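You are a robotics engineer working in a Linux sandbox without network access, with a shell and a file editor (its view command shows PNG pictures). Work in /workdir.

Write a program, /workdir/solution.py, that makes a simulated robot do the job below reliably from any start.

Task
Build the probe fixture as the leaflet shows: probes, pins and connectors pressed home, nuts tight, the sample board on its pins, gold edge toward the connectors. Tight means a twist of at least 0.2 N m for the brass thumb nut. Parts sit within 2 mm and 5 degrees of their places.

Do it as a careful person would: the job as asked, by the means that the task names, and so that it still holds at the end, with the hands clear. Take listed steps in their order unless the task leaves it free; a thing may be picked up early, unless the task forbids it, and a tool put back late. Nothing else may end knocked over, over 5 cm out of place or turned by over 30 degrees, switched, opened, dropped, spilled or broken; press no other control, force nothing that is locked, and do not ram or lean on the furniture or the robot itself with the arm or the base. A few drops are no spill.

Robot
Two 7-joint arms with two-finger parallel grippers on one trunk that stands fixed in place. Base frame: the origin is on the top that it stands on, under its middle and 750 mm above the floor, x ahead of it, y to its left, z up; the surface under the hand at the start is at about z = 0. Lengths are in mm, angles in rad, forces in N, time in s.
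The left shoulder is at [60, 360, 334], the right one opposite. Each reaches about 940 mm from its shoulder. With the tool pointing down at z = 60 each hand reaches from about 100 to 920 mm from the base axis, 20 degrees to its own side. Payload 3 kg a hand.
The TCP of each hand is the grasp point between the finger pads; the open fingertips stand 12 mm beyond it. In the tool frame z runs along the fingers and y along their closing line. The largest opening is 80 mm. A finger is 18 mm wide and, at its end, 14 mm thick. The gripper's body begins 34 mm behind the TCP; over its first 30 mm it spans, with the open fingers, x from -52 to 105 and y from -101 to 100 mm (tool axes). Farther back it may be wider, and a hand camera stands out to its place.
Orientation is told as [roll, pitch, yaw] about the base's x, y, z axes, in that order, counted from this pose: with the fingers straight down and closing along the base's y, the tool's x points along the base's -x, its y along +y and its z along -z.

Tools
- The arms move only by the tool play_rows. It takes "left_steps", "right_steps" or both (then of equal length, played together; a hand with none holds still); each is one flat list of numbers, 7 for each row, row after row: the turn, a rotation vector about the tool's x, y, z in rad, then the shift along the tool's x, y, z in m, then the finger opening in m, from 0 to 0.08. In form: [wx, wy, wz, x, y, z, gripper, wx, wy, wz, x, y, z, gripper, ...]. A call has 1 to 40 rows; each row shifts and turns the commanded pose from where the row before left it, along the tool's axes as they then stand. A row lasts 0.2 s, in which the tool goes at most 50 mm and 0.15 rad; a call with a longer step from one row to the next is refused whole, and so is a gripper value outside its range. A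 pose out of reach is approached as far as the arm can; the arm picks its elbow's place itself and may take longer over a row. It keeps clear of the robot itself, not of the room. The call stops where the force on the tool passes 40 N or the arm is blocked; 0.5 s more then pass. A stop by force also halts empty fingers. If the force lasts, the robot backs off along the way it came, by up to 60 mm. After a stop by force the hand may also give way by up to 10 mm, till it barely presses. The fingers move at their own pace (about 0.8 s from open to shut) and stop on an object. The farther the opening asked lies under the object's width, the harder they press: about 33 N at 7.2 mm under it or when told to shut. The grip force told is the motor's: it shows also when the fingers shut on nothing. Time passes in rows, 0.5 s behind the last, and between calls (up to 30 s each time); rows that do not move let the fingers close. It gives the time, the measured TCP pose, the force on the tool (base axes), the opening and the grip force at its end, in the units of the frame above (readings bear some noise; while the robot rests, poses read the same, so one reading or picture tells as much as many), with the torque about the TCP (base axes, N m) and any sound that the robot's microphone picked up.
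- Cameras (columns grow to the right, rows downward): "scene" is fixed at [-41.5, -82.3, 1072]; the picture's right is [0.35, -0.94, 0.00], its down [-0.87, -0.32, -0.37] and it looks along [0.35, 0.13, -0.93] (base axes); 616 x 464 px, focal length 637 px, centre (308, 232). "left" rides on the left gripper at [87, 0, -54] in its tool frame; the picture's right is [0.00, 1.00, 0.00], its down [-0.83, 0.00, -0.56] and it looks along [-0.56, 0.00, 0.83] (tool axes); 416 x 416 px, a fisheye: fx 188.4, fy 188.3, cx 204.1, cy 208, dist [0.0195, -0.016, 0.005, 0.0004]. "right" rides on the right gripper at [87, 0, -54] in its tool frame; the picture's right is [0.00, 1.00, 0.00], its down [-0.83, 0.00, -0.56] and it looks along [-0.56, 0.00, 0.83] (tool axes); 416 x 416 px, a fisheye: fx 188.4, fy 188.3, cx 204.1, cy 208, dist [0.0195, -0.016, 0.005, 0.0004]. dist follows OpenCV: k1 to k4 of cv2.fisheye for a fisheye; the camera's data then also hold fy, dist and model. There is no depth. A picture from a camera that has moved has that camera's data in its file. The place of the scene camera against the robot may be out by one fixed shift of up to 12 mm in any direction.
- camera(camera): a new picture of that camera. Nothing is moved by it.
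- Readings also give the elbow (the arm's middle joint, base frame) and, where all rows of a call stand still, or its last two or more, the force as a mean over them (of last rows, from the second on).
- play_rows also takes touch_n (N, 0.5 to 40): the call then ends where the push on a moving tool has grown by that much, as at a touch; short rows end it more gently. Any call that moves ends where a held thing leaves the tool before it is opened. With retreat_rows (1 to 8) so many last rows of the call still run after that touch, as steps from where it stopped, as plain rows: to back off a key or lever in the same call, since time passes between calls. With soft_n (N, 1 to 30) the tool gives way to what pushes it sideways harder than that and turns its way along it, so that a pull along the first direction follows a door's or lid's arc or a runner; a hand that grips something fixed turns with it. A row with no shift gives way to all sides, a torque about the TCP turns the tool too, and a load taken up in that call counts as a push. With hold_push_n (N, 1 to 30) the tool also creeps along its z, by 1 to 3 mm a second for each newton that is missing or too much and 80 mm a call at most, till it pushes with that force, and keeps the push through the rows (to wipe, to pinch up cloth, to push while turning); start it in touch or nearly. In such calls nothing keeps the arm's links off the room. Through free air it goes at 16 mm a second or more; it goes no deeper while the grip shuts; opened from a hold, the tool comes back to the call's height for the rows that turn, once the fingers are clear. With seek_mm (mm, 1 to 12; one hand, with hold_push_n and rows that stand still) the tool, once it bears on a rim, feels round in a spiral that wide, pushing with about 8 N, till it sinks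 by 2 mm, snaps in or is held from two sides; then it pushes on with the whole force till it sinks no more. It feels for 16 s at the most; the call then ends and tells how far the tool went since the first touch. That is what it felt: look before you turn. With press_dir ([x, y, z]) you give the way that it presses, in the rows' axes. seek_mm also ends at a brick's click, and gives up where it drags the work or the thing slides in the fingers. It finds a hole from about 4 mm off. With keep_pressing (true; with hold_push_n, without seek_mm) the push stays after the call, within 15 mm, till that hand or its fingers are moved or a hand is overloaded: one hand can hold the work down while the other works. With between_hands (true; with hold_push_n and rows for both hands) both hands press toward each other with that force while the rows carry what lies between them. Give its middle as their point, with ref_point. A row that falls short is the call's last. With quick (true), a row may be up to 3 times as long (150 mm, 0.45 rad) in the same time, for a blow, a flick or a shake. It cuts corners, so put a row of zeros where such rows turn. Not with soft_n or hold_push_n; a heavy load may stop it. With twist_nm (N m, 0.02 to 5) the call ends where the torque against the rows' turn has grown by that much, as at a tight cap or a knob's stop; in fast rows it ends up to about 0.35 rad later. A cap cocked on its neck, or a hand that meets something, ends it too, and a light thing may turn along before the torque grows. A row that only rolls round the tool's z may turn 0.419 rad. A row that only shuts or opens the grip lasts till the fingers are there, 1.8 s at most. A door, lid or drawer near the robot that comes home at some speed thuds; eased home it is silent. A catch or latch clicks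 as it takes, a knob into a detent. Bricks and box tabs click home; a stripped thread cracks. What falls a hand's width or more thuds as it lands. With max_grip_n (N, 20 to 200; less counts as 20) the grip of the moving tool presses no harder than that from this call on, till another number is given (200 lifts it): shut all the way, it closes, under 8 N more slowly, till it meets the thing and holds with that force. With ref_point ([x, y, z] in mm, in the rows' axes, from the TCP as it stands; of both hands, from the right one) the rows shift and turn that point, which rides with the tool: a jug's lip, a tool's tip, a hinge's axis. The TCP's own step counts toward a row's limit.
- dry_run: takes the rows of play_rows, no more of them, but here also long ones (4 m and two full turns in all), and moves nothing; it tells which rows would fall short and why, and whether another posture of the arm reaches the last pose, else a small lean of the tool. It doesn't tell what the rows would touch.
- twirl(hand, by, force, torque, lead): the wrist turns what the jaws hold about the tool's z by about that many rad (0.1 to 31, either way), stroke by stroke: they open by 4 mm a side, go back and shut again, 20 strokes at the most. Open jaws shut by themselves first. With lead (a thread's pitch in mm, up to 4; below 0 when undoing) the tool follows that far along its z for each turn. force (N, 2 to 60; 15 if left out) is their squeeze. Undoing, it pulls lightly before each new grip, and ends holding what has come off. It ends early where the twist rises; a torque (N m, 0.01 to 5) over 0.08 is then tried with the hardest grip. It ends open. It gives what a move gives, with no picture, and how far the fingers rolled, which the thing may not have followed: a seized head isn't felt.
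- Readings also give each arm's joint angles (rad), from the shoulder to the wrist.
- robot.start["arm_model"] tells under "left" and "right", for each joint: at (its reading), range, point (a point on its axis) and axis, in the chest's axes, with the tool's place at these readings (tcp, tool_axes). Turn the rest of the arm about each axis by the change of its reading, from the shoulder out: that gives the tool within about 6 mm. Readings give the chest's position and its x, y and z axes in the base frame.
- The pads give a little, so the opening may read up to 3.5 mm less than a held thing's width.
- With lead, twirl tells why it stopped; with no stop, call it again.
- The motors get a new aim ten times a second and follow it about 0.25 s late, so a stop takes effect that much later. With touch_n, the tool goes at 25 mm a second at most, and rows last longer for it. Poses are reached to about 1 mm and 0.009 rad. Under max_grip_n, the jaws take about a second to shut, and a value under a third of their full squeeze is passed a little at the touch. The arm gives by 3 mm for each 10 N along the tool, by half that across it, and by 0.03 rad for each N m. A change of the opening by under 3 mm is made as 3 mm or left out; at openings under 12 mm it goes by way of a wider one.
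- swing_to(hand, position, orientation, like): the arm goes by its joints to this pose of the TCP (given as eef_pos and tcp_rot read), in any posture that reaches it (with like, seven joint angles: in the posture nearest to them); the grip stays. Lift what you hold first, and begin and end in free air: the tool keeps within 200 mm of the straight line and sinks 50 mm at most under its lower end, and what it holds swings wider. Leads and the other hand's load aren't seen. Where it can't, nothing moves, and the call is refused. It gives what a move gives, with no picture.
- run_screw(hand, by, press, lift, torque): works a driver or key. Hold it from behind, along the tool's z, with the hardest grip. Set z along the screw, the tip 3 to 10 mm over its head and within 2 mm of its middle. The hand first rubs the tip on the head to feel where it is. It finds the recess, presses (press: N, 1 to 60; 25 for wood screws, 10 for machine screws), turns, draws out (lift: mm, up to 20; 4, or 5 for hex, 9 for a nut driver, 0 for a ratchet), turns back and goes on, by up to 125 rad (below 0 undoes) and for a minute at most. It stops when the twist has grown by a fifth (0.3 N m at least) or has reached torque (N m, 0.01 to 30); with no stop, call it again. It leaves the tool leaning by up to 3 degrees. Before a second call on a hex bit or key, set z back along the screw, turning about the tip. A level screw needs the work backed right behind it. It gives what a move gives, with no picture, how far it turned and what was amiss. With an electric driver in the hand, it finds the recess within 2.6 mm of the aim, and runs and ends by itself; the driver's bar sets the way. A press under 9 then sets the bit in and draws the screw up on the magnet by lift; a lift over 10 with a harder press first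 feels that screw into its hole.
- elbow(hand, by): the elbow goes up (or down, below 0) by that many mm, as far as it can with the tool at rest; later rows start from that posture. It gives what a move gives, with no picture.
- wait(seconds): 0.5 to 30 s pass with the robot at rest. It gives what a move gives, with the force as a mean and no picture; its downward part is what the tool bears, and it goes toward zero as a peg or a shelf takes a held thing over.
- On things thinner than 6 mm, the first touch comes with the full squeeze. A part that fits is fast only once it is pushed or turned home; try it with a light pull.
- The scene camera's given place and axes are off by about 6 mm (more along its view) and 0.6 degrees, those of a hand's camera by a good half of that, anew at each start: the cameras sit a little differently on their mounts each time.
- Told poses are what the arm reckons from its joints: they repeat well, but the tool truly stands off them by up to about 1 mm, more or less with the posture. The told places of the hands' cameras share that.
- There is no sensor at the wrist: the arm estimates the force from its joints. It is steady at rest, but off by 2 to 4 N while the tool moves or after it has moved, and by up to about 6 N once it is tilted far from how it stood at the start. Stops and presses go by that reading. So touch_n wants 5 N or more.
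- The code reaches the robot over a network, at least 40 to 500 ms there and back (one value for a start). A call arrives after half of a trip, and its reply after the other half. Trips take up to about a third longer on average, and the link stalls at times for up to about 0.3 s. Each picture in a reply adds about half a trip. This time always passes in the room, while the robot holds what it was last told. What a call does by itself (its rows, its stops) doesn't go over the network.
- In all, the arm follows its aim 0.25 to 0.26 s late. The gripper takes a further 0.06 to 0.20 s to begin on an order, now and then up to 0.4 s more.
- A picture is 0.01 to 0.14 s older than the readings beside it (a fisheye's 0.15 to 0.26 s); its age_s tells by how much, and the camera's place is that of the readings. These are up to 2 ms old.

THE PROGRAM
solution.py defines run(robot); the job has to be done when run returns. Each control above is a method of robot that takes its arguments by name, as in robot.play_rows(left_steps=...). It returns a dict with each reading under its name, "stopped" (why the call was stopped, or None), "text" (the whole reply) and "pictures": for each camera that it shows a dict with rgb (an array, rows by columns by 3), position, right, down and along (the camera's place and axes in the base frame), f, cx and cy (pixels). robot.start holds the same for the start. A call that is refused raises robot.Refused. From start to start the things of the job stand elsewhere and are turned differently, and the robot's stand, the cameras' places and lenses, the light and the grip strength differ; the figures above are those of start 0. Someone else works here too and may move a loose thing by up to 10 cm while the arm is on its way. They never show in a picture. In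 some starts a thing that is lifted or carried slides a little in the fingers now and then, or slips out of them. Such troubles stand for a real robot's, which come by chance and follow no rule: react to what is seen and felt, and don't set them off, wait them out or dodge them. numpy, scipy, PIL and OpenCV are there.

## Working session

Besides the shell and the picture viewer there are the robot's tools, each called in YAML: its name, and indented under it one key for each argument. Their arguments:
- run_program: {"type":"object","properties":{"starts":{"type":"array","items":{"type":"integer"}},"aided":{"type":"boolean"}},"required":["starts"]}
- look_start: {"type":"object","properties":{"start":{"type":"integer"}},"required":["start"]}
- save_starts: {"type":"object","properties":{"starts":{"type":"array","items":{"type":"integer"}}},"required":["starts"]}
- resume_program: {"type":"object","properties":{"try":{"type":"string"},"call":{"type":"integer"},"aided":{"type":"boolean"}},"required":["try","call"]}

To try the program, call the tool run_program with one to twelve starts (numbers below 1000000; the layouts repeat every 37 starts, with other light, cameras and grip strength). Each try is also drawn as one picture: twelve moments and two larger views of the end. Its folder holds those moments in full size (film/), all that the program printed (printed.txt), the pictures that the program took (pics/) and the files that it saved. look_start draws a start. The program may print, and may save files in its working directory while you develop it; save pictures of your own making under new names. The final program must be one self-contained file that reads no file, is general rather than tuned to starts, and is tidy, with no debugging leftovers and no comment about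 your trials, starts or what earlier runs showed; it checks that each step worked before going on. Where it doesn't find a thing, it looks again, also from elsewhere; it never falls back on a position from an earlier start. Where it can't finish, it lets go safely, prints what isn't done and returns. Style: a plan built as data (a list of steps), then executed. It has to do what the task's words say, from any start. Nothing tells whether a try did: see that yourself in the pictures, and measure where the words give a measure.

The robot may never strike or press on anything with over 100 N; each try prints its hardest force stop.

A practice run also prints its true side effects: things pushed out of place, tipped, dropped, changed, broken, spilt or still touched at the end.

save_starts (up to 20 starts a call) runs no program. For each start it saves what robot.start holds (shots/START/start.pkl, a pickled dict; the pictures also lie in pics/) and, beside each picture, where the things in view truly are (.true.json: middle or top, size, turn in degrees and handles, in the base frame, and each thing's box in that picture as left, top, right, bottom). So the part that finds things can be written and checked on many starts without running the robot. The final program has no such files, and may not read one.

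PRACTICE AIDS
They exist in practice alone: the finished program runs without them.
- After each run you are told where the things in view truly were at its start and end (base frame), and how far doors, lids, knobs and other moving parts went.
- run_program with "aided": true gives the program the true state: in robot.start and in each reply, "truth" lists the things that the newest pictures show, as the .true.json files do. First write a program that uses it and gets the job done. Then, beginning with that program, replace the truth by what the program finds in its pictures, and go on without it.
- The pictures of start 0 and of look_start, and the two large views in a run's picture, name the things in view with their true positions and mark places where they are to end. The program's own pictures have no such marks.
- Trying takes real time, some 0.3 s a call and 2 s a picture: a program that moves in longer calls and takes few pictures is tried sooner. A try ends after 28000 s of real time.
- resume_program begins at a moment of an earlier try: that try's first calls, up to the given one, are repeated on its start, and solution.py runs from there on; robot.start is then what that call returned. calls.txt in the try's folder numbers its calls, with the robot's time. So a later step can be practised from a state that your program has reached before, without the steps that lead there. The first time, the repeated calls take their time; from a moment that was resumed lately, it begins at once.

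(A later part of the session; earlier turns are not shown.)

View /workdir/w/m.png

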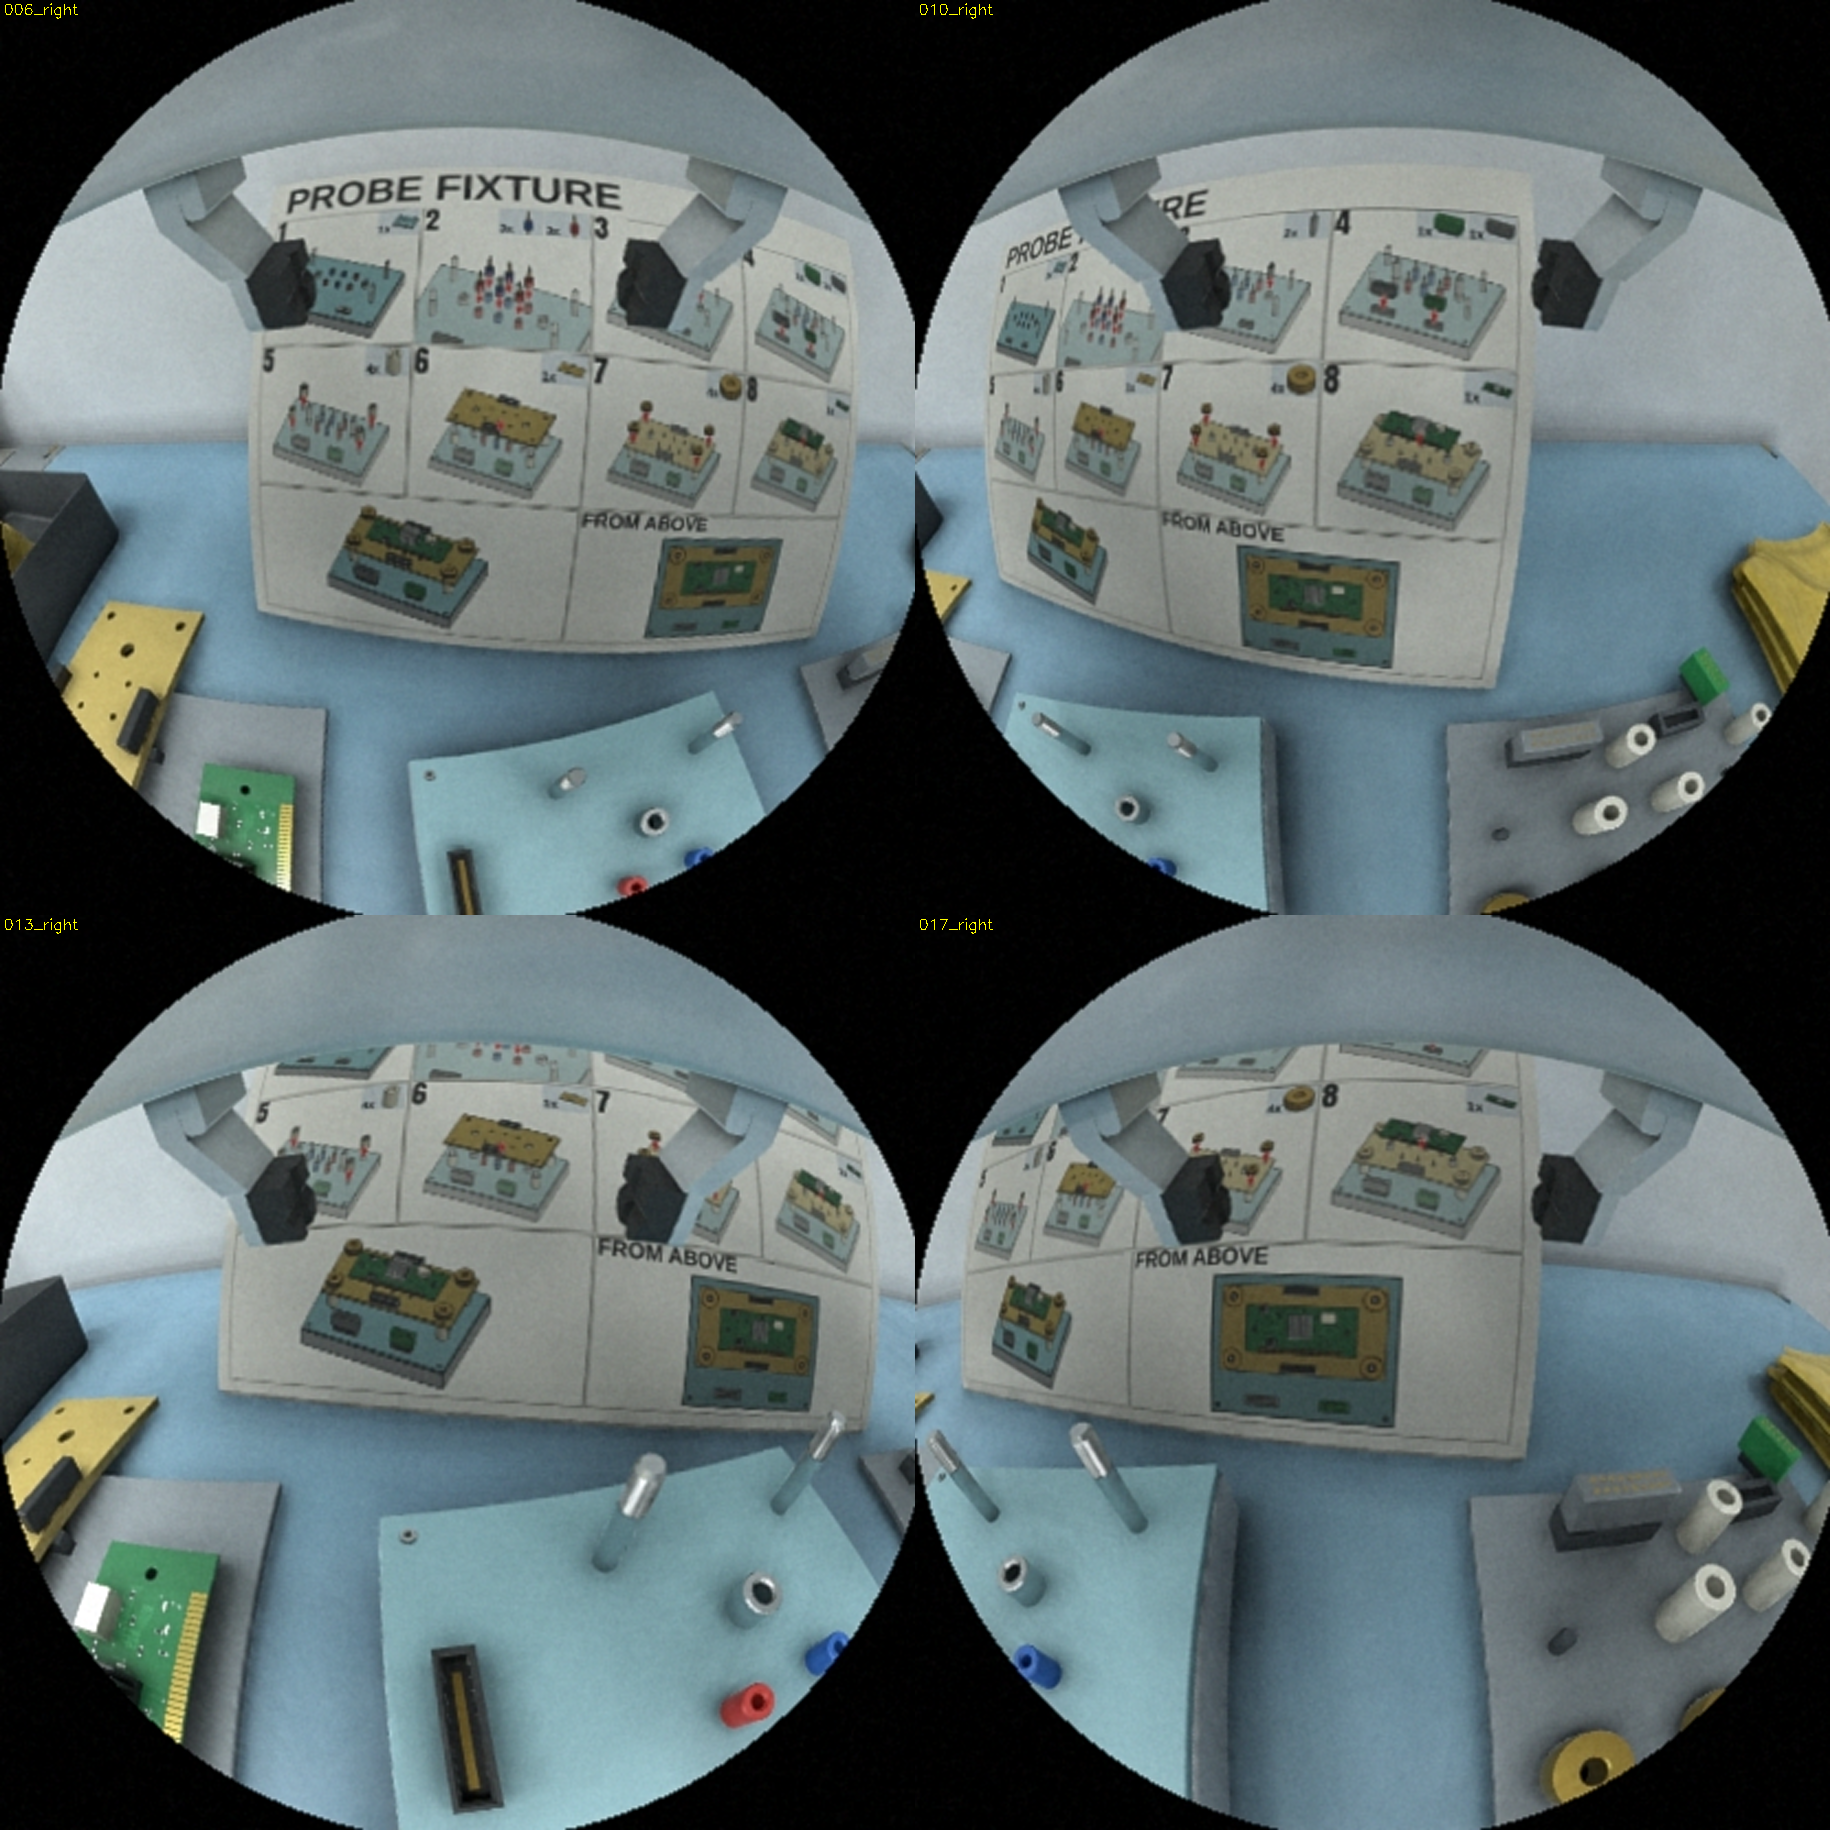

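View /workdir/w/m2.png

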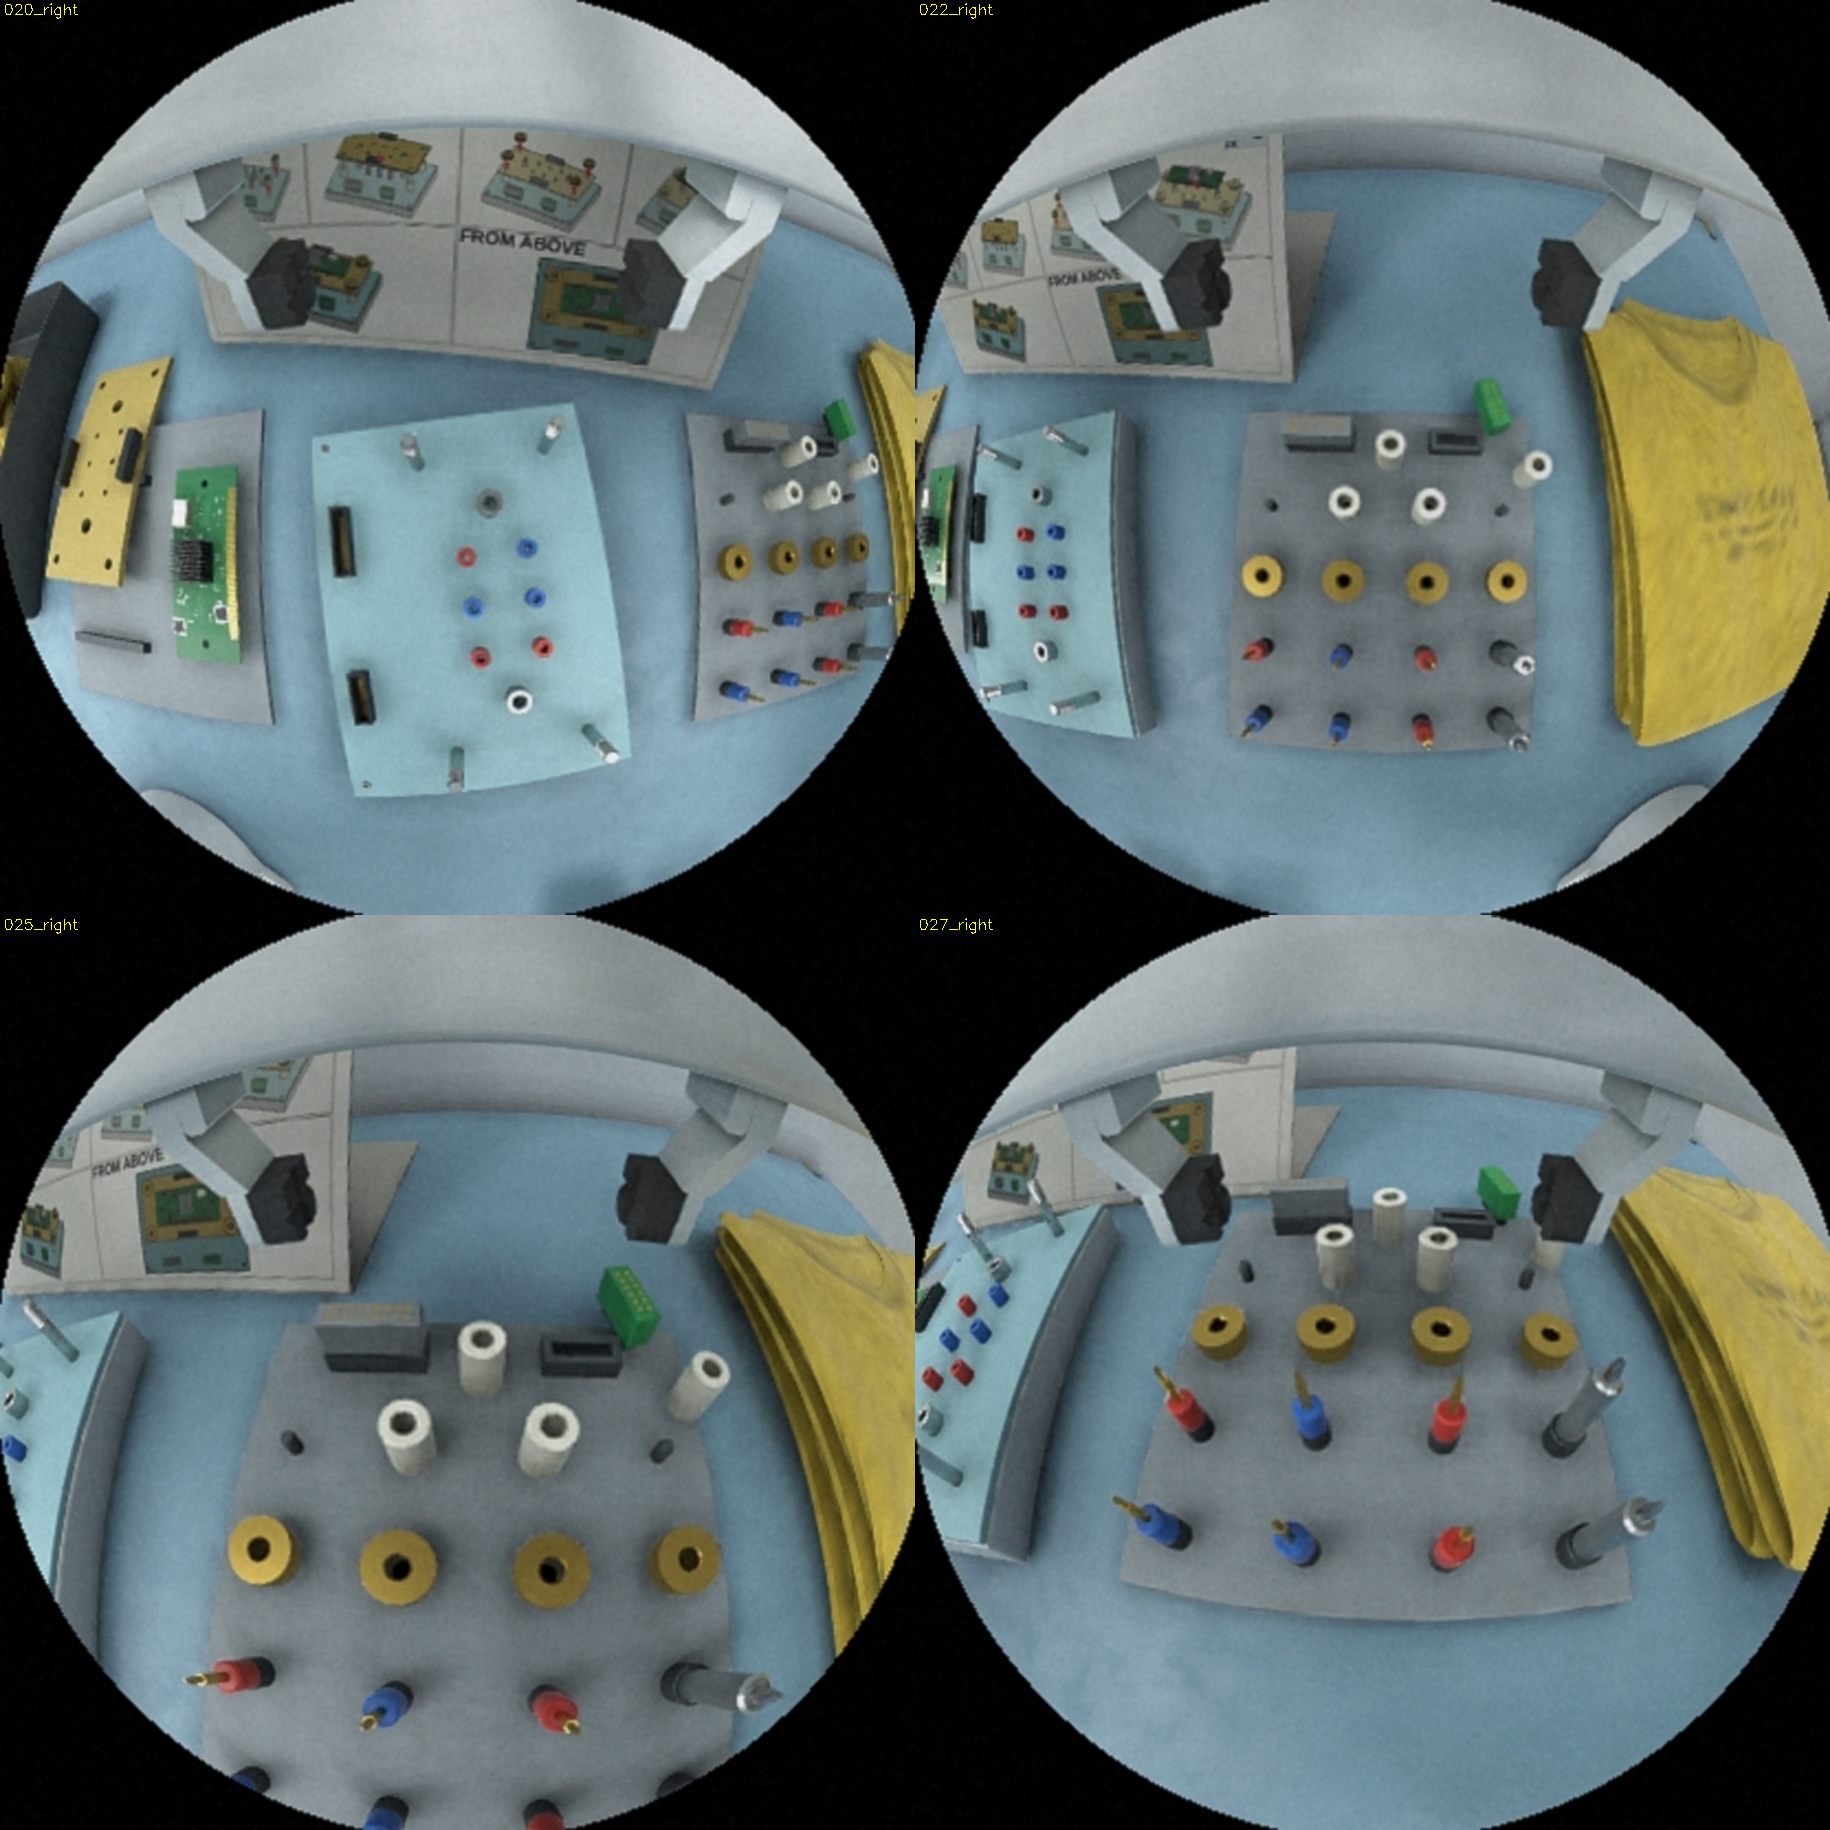

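```bash
cd /workdir; cat > w/lib0.py <<'E'
import numpy as np, os, time, pickle
from scipy.spatial.transform import Rotation as Rot
R0=np.diag([-1.,1,-1])
def rot(rpy): return Rot.from_euler('xyz',rpy).as_matrix()@R0
def Rz(a): return Rot.from_euler('z',a).as_matrix()
def tool(yaw,pitch=0,roll=0): return rot([roll,pitch,yaw])
class Dev:
    def __init__(s,robot):
        s.robot=robot; s.r=robot.start; s.g={'left':0.08,'right':0.08}; s.shots=[]
        if 'left_eef_pos' not in s.r: s.r=robot.wait(seconds=0.5)
        for h in s.g: s.g[h]=min(0.08,round(s.r[h+'_opening']+0.1)/1000) if s.r[h+'_grip_force']<5 else 0.0
    def pose(s,h): return np.array(s.r[h+'_eef_pos']), rot(s.r[h+'_tcp_rot'])
    def say(s,h,tag):
        r=s.r; print(f"{tag} t={r['clock']} p={r[h+'_eef_pos']} r={r[h+'_tcp_rot']} F={r[h+'_wrist_force']} M={r[h+'_moment']} o={r[h+'_opening']} g={r[h+'_grip_force']} stop={r['stopped']}",flush=True)
        ex=[l for l in r['text'].split('\n') if not l.startswith(('clock','left_','right_','chest','left joints','right joints'))]
        if ex: print('   |',' | '.join(ex))
    def rows(s,h,rows,tag='rows',**k):
        s.r=s.robot.play_rows(**{h+'_steps':[float(x) for r in rows for x in r]},**k); s.say(h,tag); return s.r
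    def go(s,h,p,Rb=None,g=None,step=40,still=0,tag='go',**k):
        p0,Ra=s.pose(h); p=np.array(p,float)
        if Rb is None: Rb=Ra
        if g is not None: s.g[h]=g/1000
        rv=Rot.from_matrix(Ra.T@Rb).as_rotvec()
        n=int(max(1,np.ceil(np.linalg.norm(p-p0)/step),np.ceil(np.linalg.norm(rv)/0.14)))
        rows=[];R=Ra
        for i in range(n):
            rows.append(list(rv/n)+list(R.T@(p-p0)/n/1000)+[s.g[h]])
            R=R@Rot.from_rotvec(rv/n).as_matrix()
        rows+=[[0]*6+[s.g[h]]]*still
        return s.rows(h,rows,f'{tag} {np.round(p,1)}',**k)
    def shift(s,h,d,n=1,still=0,**k):
        R=s.pose(h)[1]
        return s.rows(h,[[0,0,0]+list(R.T@np.array(d,float)/n/1000)+[s.g[h]]]*n+[[0]*6+[s.g[h]]]*still,f'shift {d}',**k)
    def grip(s,h,g,n=1,**k):
        s.g[h]=g/1000
        return s.rows(h,[[0]*6+[s.g[h]]]*n,f'grip {g}',**k)
    def call(s,h,name,**k):
        s.r=getattr(s.robot,name)(**k); s.say(h,name); return s.r
    def cam(s,c,tag=''):
        r=s.robot.camera(camera=c); P=r['pictures'][c]
        s.shots.append(dict(cam=c,pic=P,tag=tag,read={k:v for k,v in s.r.items() if k not in('pictures','text')},truth=r.get('truth')))
        pickle.dump(s.shots,open('shots.pkl','wb'))
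        print('cam',len(s.shots)-1,c,tag,P['position'],P['age_s'])
        return r
    def look(s,h,target,dist,yaw,pitch,tag=''):
        R=tool(yaw,pitch); al=R@np.array([-0.562,0,0.827]); c=np.array(target)-al*dist
        s.go(h,c-R@np.array([87,0,-54.]),R,still=2); return s.cam(h,tag)
E
cat > solution.py <<'E'
import sys; sys.path.insert(0,'/workdir/w')
from lib0 import *
def run(robot):
    d=Dev(robot); h='right'
    d.go('left',[400,450,300])
    d.go(h,[330,-100,220],tool(0))
    d.cam(h); d.cam(h)
    d.call(h,'wait',seconds=1)
    for i in range(2): d.shift(h,[0,0,0])
    for i in range(4): d.shift(h,[0.3,0,0])
    for i in range(4): d.shift(h,[-0.3,0,0])
    for i in range(3): d.shift(h,[0,0.5,0])
    for i in range(2): d.shift(h,[0,0,-1])
    for i in range(3): d.go(h,[330,-100,220],tool(0))
    for g in (40,20,0):
        d.grip(h,g); d.cam(h,f'g{g}')
    d.grip(h,80)
    B=[316,130,35]
    for yaw,pitch,dist in ((0,0.55,230),(0.8,0.3,220),(1.57,0.3,220),(1.57,0.0,200),(0,0,200),(-0.8,0.3,220),(-1.57,0.3,220),(-1.57,0,200)):
        d.look(h,B,dist,yaw,pitch,'base')
    d.go(h,[330,130,110],tool(0)); d.cam(h,'low')
    d.go(h,[400,200,100],tool(0,0.2)); d.cam(h,'hdr')
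    d.go(h,[310,190,100],tool(0,0.2)); d.cam(h,'hdr')
    d.go(h,[300,-100,110],tool(0)); 
    d.go(h,[260,-128,85],tool(0)); d.cam(h,'probes')
    d.go(h,[260,-180,85],tool(0)); d.cam(h,'pins')
    d.go(h,[440,-100,90],tool(0)); d.cam(h,'conn')
    d.go(h,[450,-200,65],tool(0)); d.cam(h,'conn')
    d.go(h,[450,-200,90],tool(0)); 
    d.go(h,[430,-180,70],tool(1.57)); d.cam(h,'conn')
    d.go(h,[430,-200,70],tool(-1.3)); d.cam(h,'conn')
    d.go(h,[430,-200,250],tool(0))
    h='left'
    d.look(h,[332,311,25],150,0,0.3,'board')
    d.look(h,[332,311,25],150,-1.2,0.1,'board')
    d.look(h,[403,441,25],200,0,0.3,'plate')
    d.look(h,[403,441,25],170,1.2,0.1,'plate')
E
```

```text
(no output)
```

run_program:
  starts: [0]
  aided: true

```text
start 0: the program ran to its end; ended at 104 s after 75 calls; force stops 0; side effects: none; picture: runs/005_start0/film.png
truly, at the start (base frame, mm): fixture base middle [316.0, 130.0, 40.0], turned -172.0 degrees; white spacer middle [412.0, -135.0, 22.0], turned 73.0 degrees; white spacer middle [377.0, -108.0, 22.0], turned -92.0 degrees; white spacer middle [375.0, -158.0, 22.0], turned -92.0 degrees; white spacer middle [398.0, -227.0, 22.0], turned -39.0 degrees; guide plate middle [403.0, 441.0, 25.0], turned -176.0 degrees; green sample board middle [332.0, 311.0, 28.0], turned 6.0 degrees; red probe middle [237.0, -153.0, 32.0], turned -92.0 degrees; blue probe middle [240.0, -53.0, 32.0], turned -92.0 degrees; red probe middle [283.0, -155.0, 32.0], turned -92.0 degrees; blue probe middle [239.0, -103.0, 32.0], turned -92.0 degrees; blue probe middle [285.0, -105.0, 32.0], turned -92.0 degrees; red probe middle [286.0, -55.0, 32.0], turned -92.0 degrees; locating pin middle [235.0, -203.0, 38.0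], turned -92.0 degrees; locating pin middle [281.0, -205.0, 38.0], turned -92.0 degrees; grey connector middle [423.0, -89.0, 25.0], turned -92.0 degrees
truly, at the end (base frame, mm): fixture base middle [316.0, 130.0, 40.0], turned -172.0 degrees; white spacer middle [412.0, -135.0, 22.0], turned 73.0 degrees; white spacer middle [377.0, -108.0, 22.0], turned -92.0 degrees; white spacer middle [375.0, -158.0, 22.0], turned -92.0 degrees; white spacer middle [398.0, -227.0, 22.0], turned -39.0 degrees; guide plate middle [403.0, 441.0, 25.0], turned -176.0 degrees; green sample board middle [332.0, 311.0, 28.0], turned 6.0 degrees; red probe middle [237.0, -153.0, 32.0], turned -92.0 degrees; blue probe middle [240.0, -53.0, 32.0], turned -92.0 degrees; red probe middle [283.0, -155.0, 32.0], turned -92.0 degrees; blue probe middle [239.0, -103.0, 32.0], turned -92.0 degrees; blue probe middle [285.0, -105.0, 32.0], turned -92.0 degrees; red probe middle [286.0, -55.0, 32.0], turned -92.0 degrees; locating pin middle [235.0, -203.0, 38.0], turned -92.0 degrees; locating pin middle [281.0, -205.0, 38.0], turned -92.0 degrees; grey connector middle [423.0, -89.0, 25.0], turned -92.0 degrees
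8] 0.17
go [310. 190. 100.] t=66.1 p=[310.5, 189.3, 99.5] r=[0.007, 0.195, -0.002] F=[3.0, 0.9, -0.4] M=[-0.01, 0.29, -0.16] o=79.9 g=0.0 stop=None
cam 15 right hdr [236.2 188.4 168.6] 0.181
go [ 300. -100.  110.] t=69.0 p=[300.0, -100.5, 110.5] r=[0.003, 0.003, -0.002] F=[2.0, 1.0, 0.9] M=[-0.17, 0.32, -0.07] o=79.9 g=0.0 stop=None
go [ 260. -128.   85.] t=70.2 p=[259.9, -128.2, 84.6] r=[-0.006, -0.002, -0.002] F=[1.8, 1.1, 1.2] M=[-0.16, 0.07, 0.01] o=79.9 g=0.0 stop=None
cam 16 right probes [ 174.  -128.5  138.1] 0.179
go [ 260. -180.   85.] t=71.9 p=[259.4, -179.5, 84.9] r=[0.005, 0.002, 0.0] F=[1.1, 1.9, 1.2] M=[-0.22, 0.19, -0.16] o=79.9 g=0.0 stop=None
cam 17 right pins [ 173.2 -180.3  138.5] 0.18
go [ 440. -100.   90.] t=74.2 p=[440.6, -99.3, 89.7] r=[-0.007, 0.002, 0.002] F=[0.4, 0.2, 2.0] M=[-0.02, 0.08, -0.26] o=79.9 g=0.1 stop=None
cam 18 right conn [ 354.1 -100.1  143.1] 0.157
go [ 450. -200.   65.] t=76.1 p=[449.2, -199.5, 64.7] r=[0.004, 0.001, 0.003] F=[0.9, 0.7, 1.2] M=[-0.22, 0.13, -0.11] o=79.9 g=0.1 stop=None
cam 19 right conn [ 363.1 -200.7  118.1] 0.168
go [ 450. -200.   90.] t=77.6 p=[450.4, -200.4, 90.3] r=[0.002, -0.001, 0.003] F=[0.8, 1.1, 1.2] M=[-0.16, 0.1, -0.19] o=79.9 g=0.2 stop=None
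go [ 430. -180.   70.] t=80.9 p=[430.3, -179.6, 69.6] r=[0.0, 0.003, 1.567] F=[0.6, 0.7, 1.0] M=[-0.13, 0.17, -0.15] o=79.9 g=0.0 stop=None
cam 20 right conn [ 430.  -267.1  123.6] 0.156
go [ 430. -200.   70.] t=86.4 p=[430.1, -200.6, 69.7] r=[0.005, -0.002, -1.304] F=[0.8, 1.3, 1.1] M=[-0.1, 0.18, -0.13] o=79.9 g=0.1 stop=None
cam 21 right conn [ 407.  -118.   122.8] 0.168
go [ 430. -200.  250.] t=89.7 p=[430.1, -199.7, 249.7] r=[0.002, 0.002, 0.005] F=[1.7, 0.7, 0.5] M=[-0.09, 0.17, -0.19] o=79.9 g=0.1 stop=None
go [355.3 311.   91.1] t=92.3 p=[355.0, 311.4, 91.1] r=[0.0, 0.3, 0.0] F=[-0.7, -1.3, -0.5] M=[0.14, -0.13, 0.01] o=79.9 g=0.1 stop=None
cam 22 left board [288.2 311.7 167.7] 0.204
go [335.5 302.   94.4] t=96.2 p=[335.5, 301.5, 93.8] r=[0.0, 0.103, -1.201] F=[0.7, -0.7, -0.1] M=[0.02, 0.05, -0.07] o=79.9 g=0.1 stop=None
cam 23 left board [306.7 376.8 155.7] 0.206
go [411.7 441.  138.9] t=99.7 p=[411.7, 441.4, 140.0] r=[-0.002, 0.297, -0.002] F=[-0.2, -0.8, -1.8] M=[-0.01, -0.07, -0.07] o=79.9 g=0.1 stop=None
cam 24 left plate [344.7 441.7 215.9] 0.207
go [403.1 441.1 112. ] t=103.2 p=[402.8, 441.4, 111.8] r=[-0.004, 0.103, 1.199] F=[0.6, 0.9, -0.2] M=[-0.19, 0.12, 0.06] o=79.9 g=0.1 stop=None
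cam 25 left plate [373.4 366.3 173.6] 0.195
```

```bash
cd /workdir; head -32 runs/005_start0/printed.txt | cut -c1-170; cat > w/sv.py <<'E'
"""sv.py run out cols scale [crop=..] idx... : show shots from shots.pkl (turned upright; crop in upright px)"""
import sys, cv2, numpy as np, pickle, glob
run=glob.glob(f'/workdir/runs/{sys.argv[1]}*')[0]
S=pickle.load(open(run+'/shots.pkl','rb'))
out,cols,scale=sys.argv[2],int(sys.argv[3]),float(sys.argv[4]); a=sys.argv[5:]
crop=None; ims=[]
for x in a:
    if x.startswith('crop='): crop=[int(v) for v in x[5:].split(',')] if x[5:] else None; continue
    s=S[int(x)]; i=np.ascontiguousarray(s['pic']['rgb'][:,:,::-1])
    if s['cam']!='scene': i=i[::-1,::-1]
    if crop: i=i[crop[1]:crop[3],crop[0]:crop[2]]
    i=cv2.resize(i,None,fx=scale,fy=scale,interpolation=cv2.INTER_CUBIC if scale>1 else cv2.INTER_AREA)
    cv2.putText(i,f"{x} {s['tag']}",(3,14),0,0.5,(0,255,255),1); ims.append(i)
h=max(i.shape[0] for i in ims); w=max(i.shape[1] for i in ims)
M=np.zeros(((len(ims)+cols-1)//cols*h,cols*w,3),np.uint8)
for k,i in enumerate(ims):
    r,c=divmod(k,cols); M[r*h:r*h+i.shape[0],c*w:c*w+i.shape[1]]=i
cv2.imwrite(out,M)
E
python3 w/sv.py 005 w/m.png 2 3 crop=70,50,350,290 2 4 16 17 crop=70,80,350,320 18 19
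```

```text
go [400. 450. 300.] t=3.3 p=[401.3, 449.8, 300.3] r=[0.002, 0.0, 0.0] F=[-0.5, -0.8, -1.3] M=[-0.02, -0.03, -0.08] o=79.9 g=0.1 stop=None
go [ 330. -100.  220.] t=6.1 p=[329.6, -100.1, 220.7] r=[-0.003, -0.002, -0.003] F=[1.6, -0.1, 1.3] M=[0.11, 0.04, -0.14] o=79.9 g=0.1 stop=None
cam 0 right  [ 243.2 -101.1  273.8] 0.183
cam 1 right  [ 243.4 -101.1  273.8] 0.163
wait t=8.8 p=[329.7, -100.5, 220.6] r=[0.0, 0.0, -0.002] F=[1.2, -0.3, 1.2] M=[0.12, 0.0, -0.13] o=79.9 g=0.2 stop=None
shift [0, 0, 0] t=9.9 p=[329.7, -100.4, 220.6] r=[0.0, 0.0, -0.002] F=[1.3, -0.3, 1.1] M=[0.12, 0.02, -0.14] o=79.9 g=0.0 stop=None
shift [0, 0, 0] t=10.9 p=[329.7, -100.4, 220.6] r=[0.0, 0.0, -0.002] F=[1.2, -0.3, 1.3] M=[0.12, 0.01, -0.13] o=79.9 g=0.0 stop=None
shift [0.3, 0, 0] t=11.9 p=[330.9, -100.0, 220.4] r=[0.0, 0.0, -0.002] F=[0.9, 0.0, 2.3] M=[0.06, -0.01, -0.15] o=79.9 g=0.0 stop=None
shift [0.3, 0, 0] t=12.9 p=[330.8, -100.0, 220.4] r=[0.0, 0.0, -0.002] F=[0.9, 0.0, 2.2] M=[0.06, -0.02, -0.15] o=79.9 g=0.1 stop=None
shift [0.3, 0, 0] t=13.9 p=[330.8, -100.0, 220.4] r=[0.0, 0.0, -0.002] F=[0.9, 0.0, 2.3] M=[0.05, 0.0, -0.16] o=79.9 g=0.1 stop=None
shift [0.3, 0, 0] t=15.0 p=[330.8, -100.0, 220.4] r=[0.0, 0.0, -0.002] F=[1.0, 0.0, 2.2] M=[0.06, 0.0, -0.15] o=79.9 g=0.1 stop=None
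shift [-0.3, 0, 0] t=16.0 p=[330.8, -100.0, 220.4] r=[0.0, 0.0, -0.002] F=[0.9, 0.1, 2.2] M=[0.06, -0.01, -0.14] o=79.9 g=0.1 stop=None
shift [-0.3, 0, 0] t=17.0 p=[330.9, -100.0, 220.4] r=[0.0, 0.0, -0.002] F=[0.8, 0.1, 2.2] M=[0.04, -0.01, -0.16] o=79.9 g=0.2 stop=None
shift [-0.3, 0, 0] t=18.0 p=[330.8, -100.0, 220.4] r=[0.0, 0.0, -0.002] F=[0.9, 0.1, 2.2] M=[0.05, -0.01, -0.16] o=79.9 g=0.1 stop=None
shift [-0.3, 0, 0] t=19.1 p=[330.8, -100.0, 220.4] r=[0.0, 0.0, -0.002] F=[0.8, 0.0, 2.3] M=[0.05, -0.02, -0.16] o=79.9 g=0.0 stop=None
shift [0, 0.5, 0] t=20.1 p=[329.4, -99.4, 220.6] r=[0.0, 0.0, -0.002] F=[0.5, 0.5, 2.0] M=[0.02, -0.09, -0.16] o=79.9 g=0.2 stop=None
shift [0, 0.5, 0] t=21.1 p=[330.2, -99.0, 220.4] r=[0.0, 0.0, -0.002] F=[0.6, 1.0, 1.9] M=[-0.07, -0.08, -0.17] o=79.9 g=0.0 stop=None
shift [0, 0.5, 0] t=22.1 p=[329.9, -98.1, 220.4] r=[0.0, 0.0, -0.002] F=[1.2, 0.1, 1.2] M=[0.03, -0.03, -0.17] o=79.9 g=0.0 stop=None
shift [0, 0, -1] t=23.1 p=[329.9, -98.0, 219.1] r=[0.0, 0.0, -0.002] F=[2.1, 1.5, 1.7] M=[-0.11, 0.08, -0.12] o=79.9 g=0.0 stop=None
shift [0, 0, -1] t=24.1 p=[329.8, -98.1, 218.3] r=[0.0, 0.0, -0.002] F=[2.2, 1.2, 1.0] M=[-0.07, 0.11, -0.12] o=79.9 g=0.0 stop=None
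go [ 330. -100.  220.] t=25.2 p=[330.0, -100.1, 220.1] r=[0.0, 0.0, -0.002] F=[2.3, 0.2, 0.7] M=[0.0, 0.18, -0.17] o=79.9 g=0.1 stop=None
go [ 330. -100.  220.] t=26.2 p=[330.0, -100.1, 220.1] r=[0.0, 0.0, 0.009] F=[2.0, 0.5, 1.8] M=[-0.03, 0.14, -0.17] o=79.9 g=0.0 stop=None
go [ 330. -100.  220.] t=27.2 p=[330.0, -100.1, 220.0] r=[0.0, 0.0, -0.002] F=[2.2, 1.2, 2.3] M=[-0.12, 0.15, -0.18] o=79.9 g=0.0 stop=None
grip 40 t=29.0 p=[330.0, -100.1, 220.0] r=[0.0, 0.0, -0.002] F=[2.1, 1.2, 2.3] M=[-0.11, 0.14, -0.19] o=40.1 g=0.1 stop=None
cam 2 right g40 [ 243.8 -100.9  273.4] 0.184
grip 20 t=30.9 p=[330.0, -100.1, 219.9] r=[0.0, 0.0, -0.002] F=[2.1, 1.0, 2.3] M=[-0.1, 0.14, -0.18] o=20.1 g=0.1 stop=None
cam 3 right g20 [ 243.8 -100.9  273.4] 0.175
grip 0 t=32.8 p=[330.0, -100.1, 219.9] r=[0.0, 0.0, -0.002] F=[2.1, 1.1, 2.1] M=[-0.1, 0.15, -0.17] o=0.0 g=25.4 stop=None
cam 4 right g0 [ 243.8 -100.9  273.3] 0.176
grip 80 t=35.1 p=[330.0, -100.1, 219.8] r=[0.0, 0.0, -0.002] F=[2.3, 1.1, 2.3] M=[-0.09, 0.17, -0.18] o=79.9 g=0.0 stop=None
go [351.2 130.  173.2] t=37.6 p=[352.2, 130.2, 173.4] r=[-0.002, 0.548, -0.007] F=[2.7, -1.5, 2.8] M=[0.24, 0.04, -0.37] o=79.9 g=0.1 stop=None
cam 5 right base [306.4 129.4 263.8] 0.174
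```

View /workdir/w/m.png

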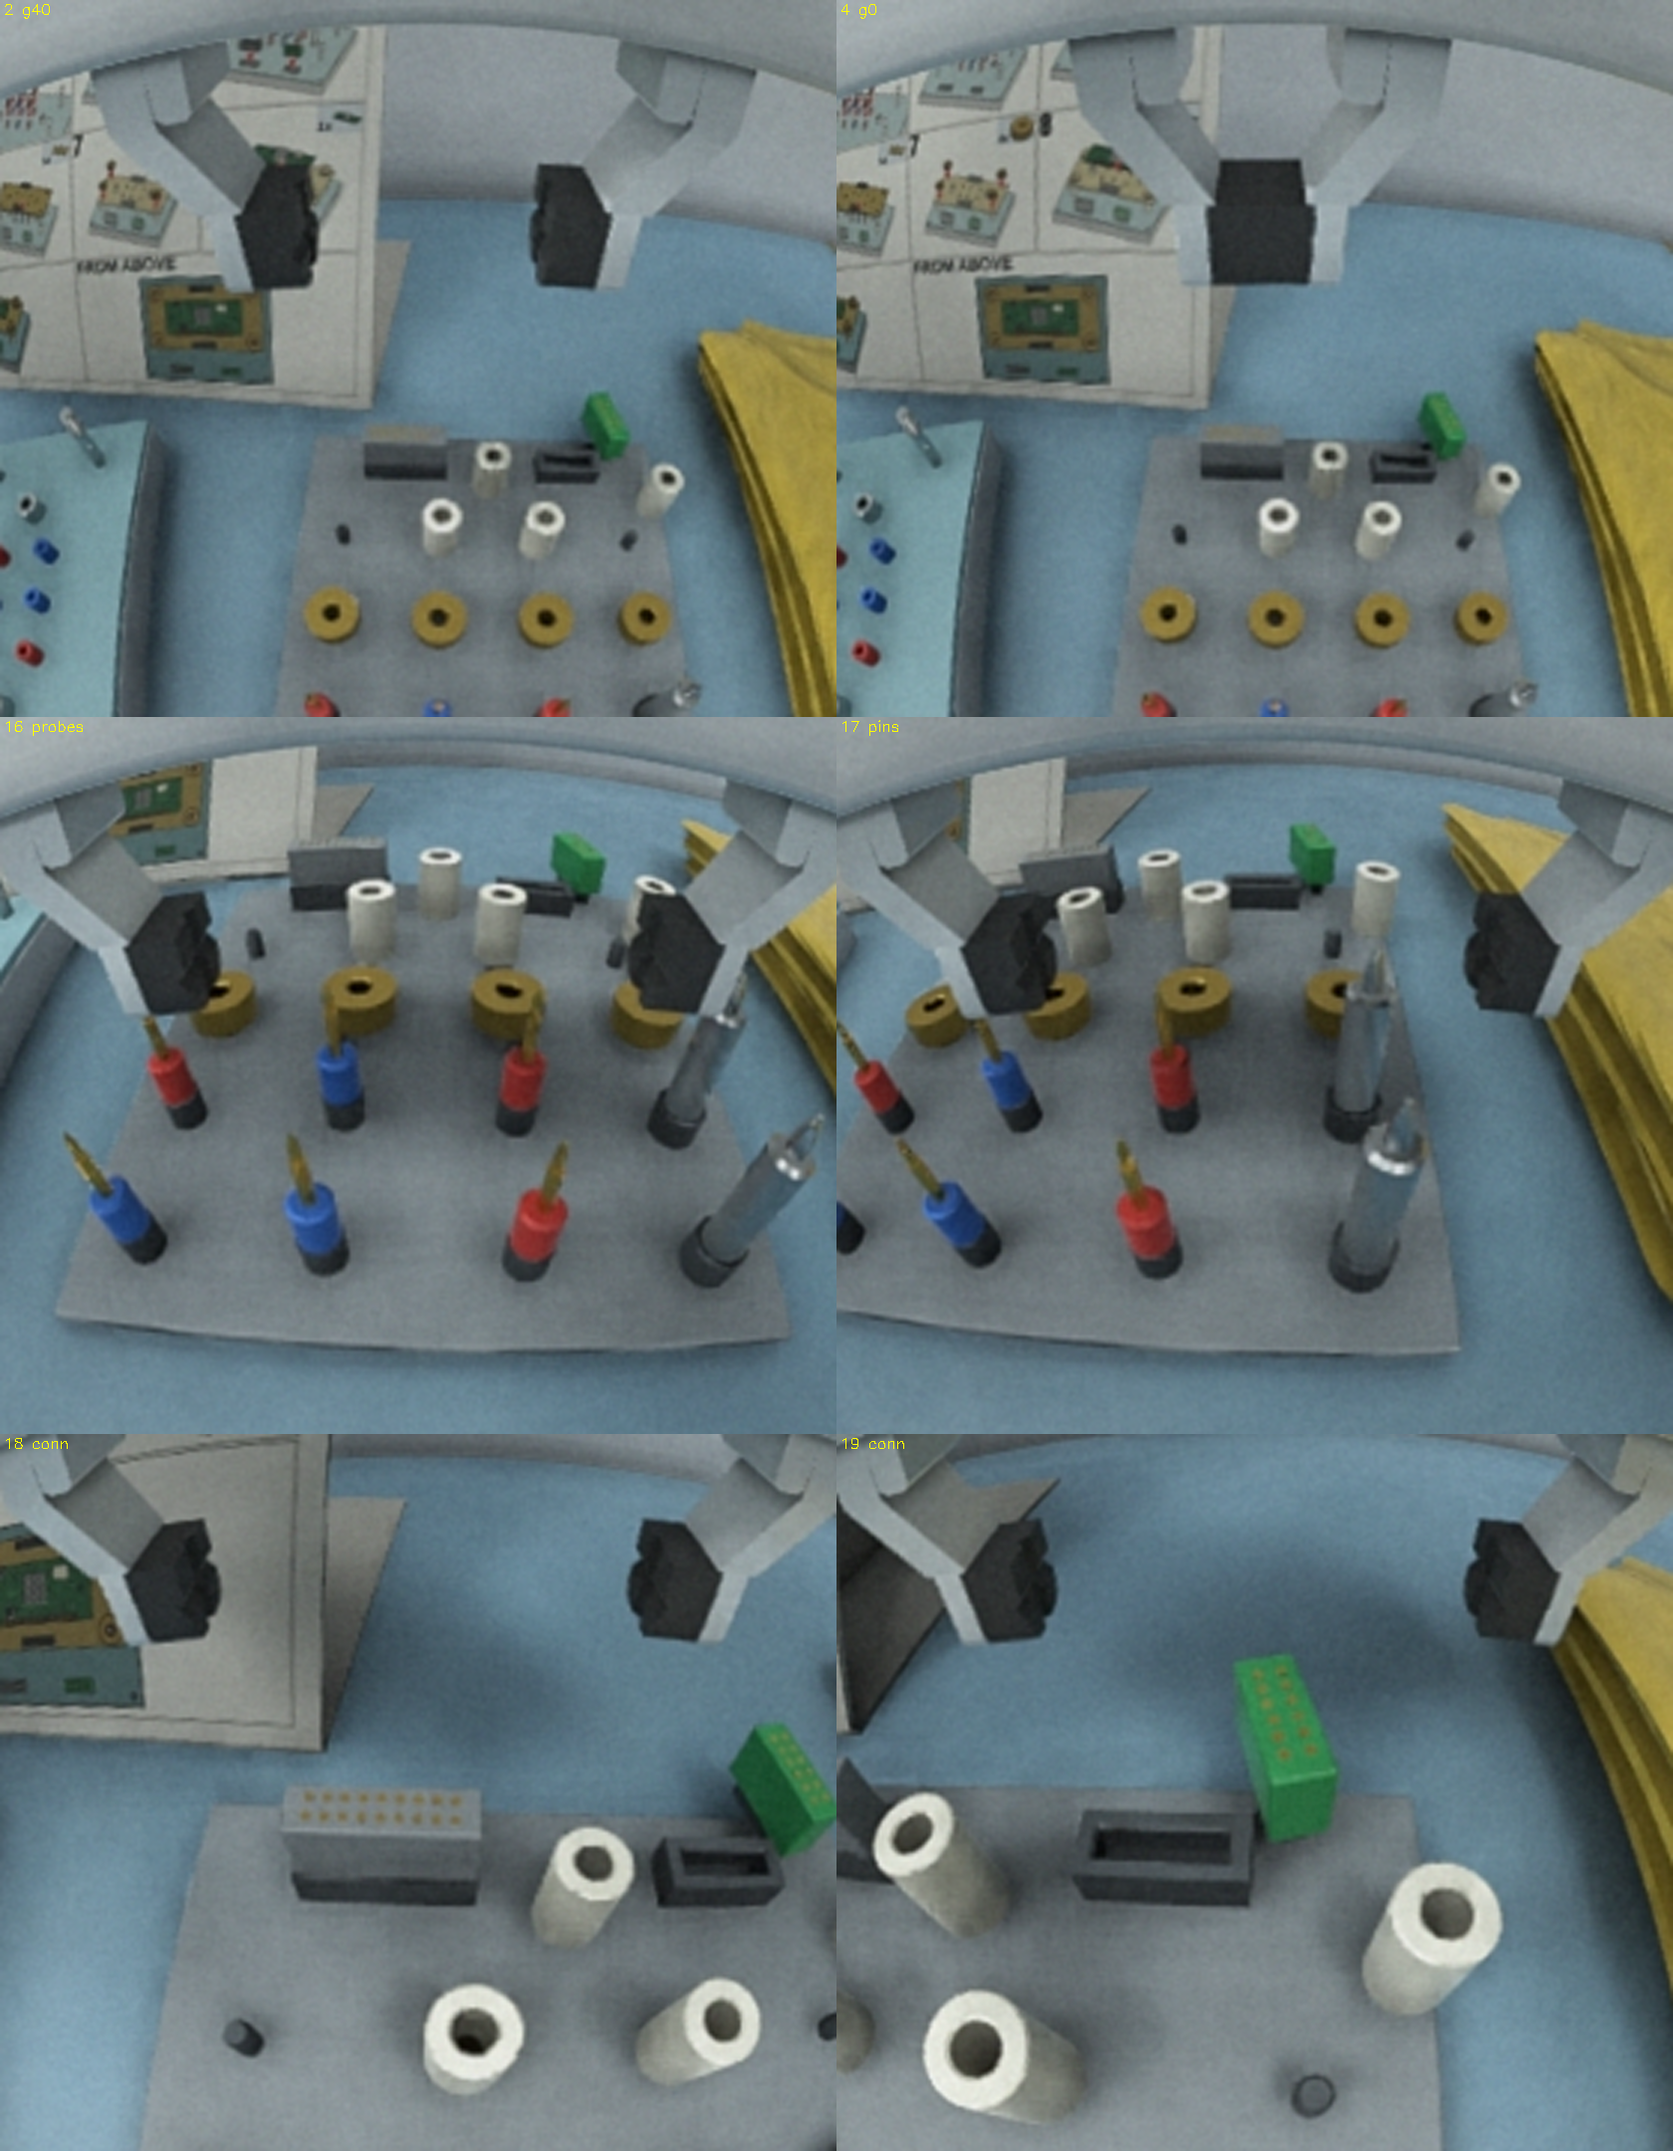

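```bash
cd /workdir; python3 w/sv.py 005 w/m.png 2 2.6 crop=50,110,370,390 5 13 14 15  ; python3 w/sv.py 005 w/m2.png 2 2.6 crop=50,90,370,350 22 23 24 25 20 21
```

```text
(no output)
```

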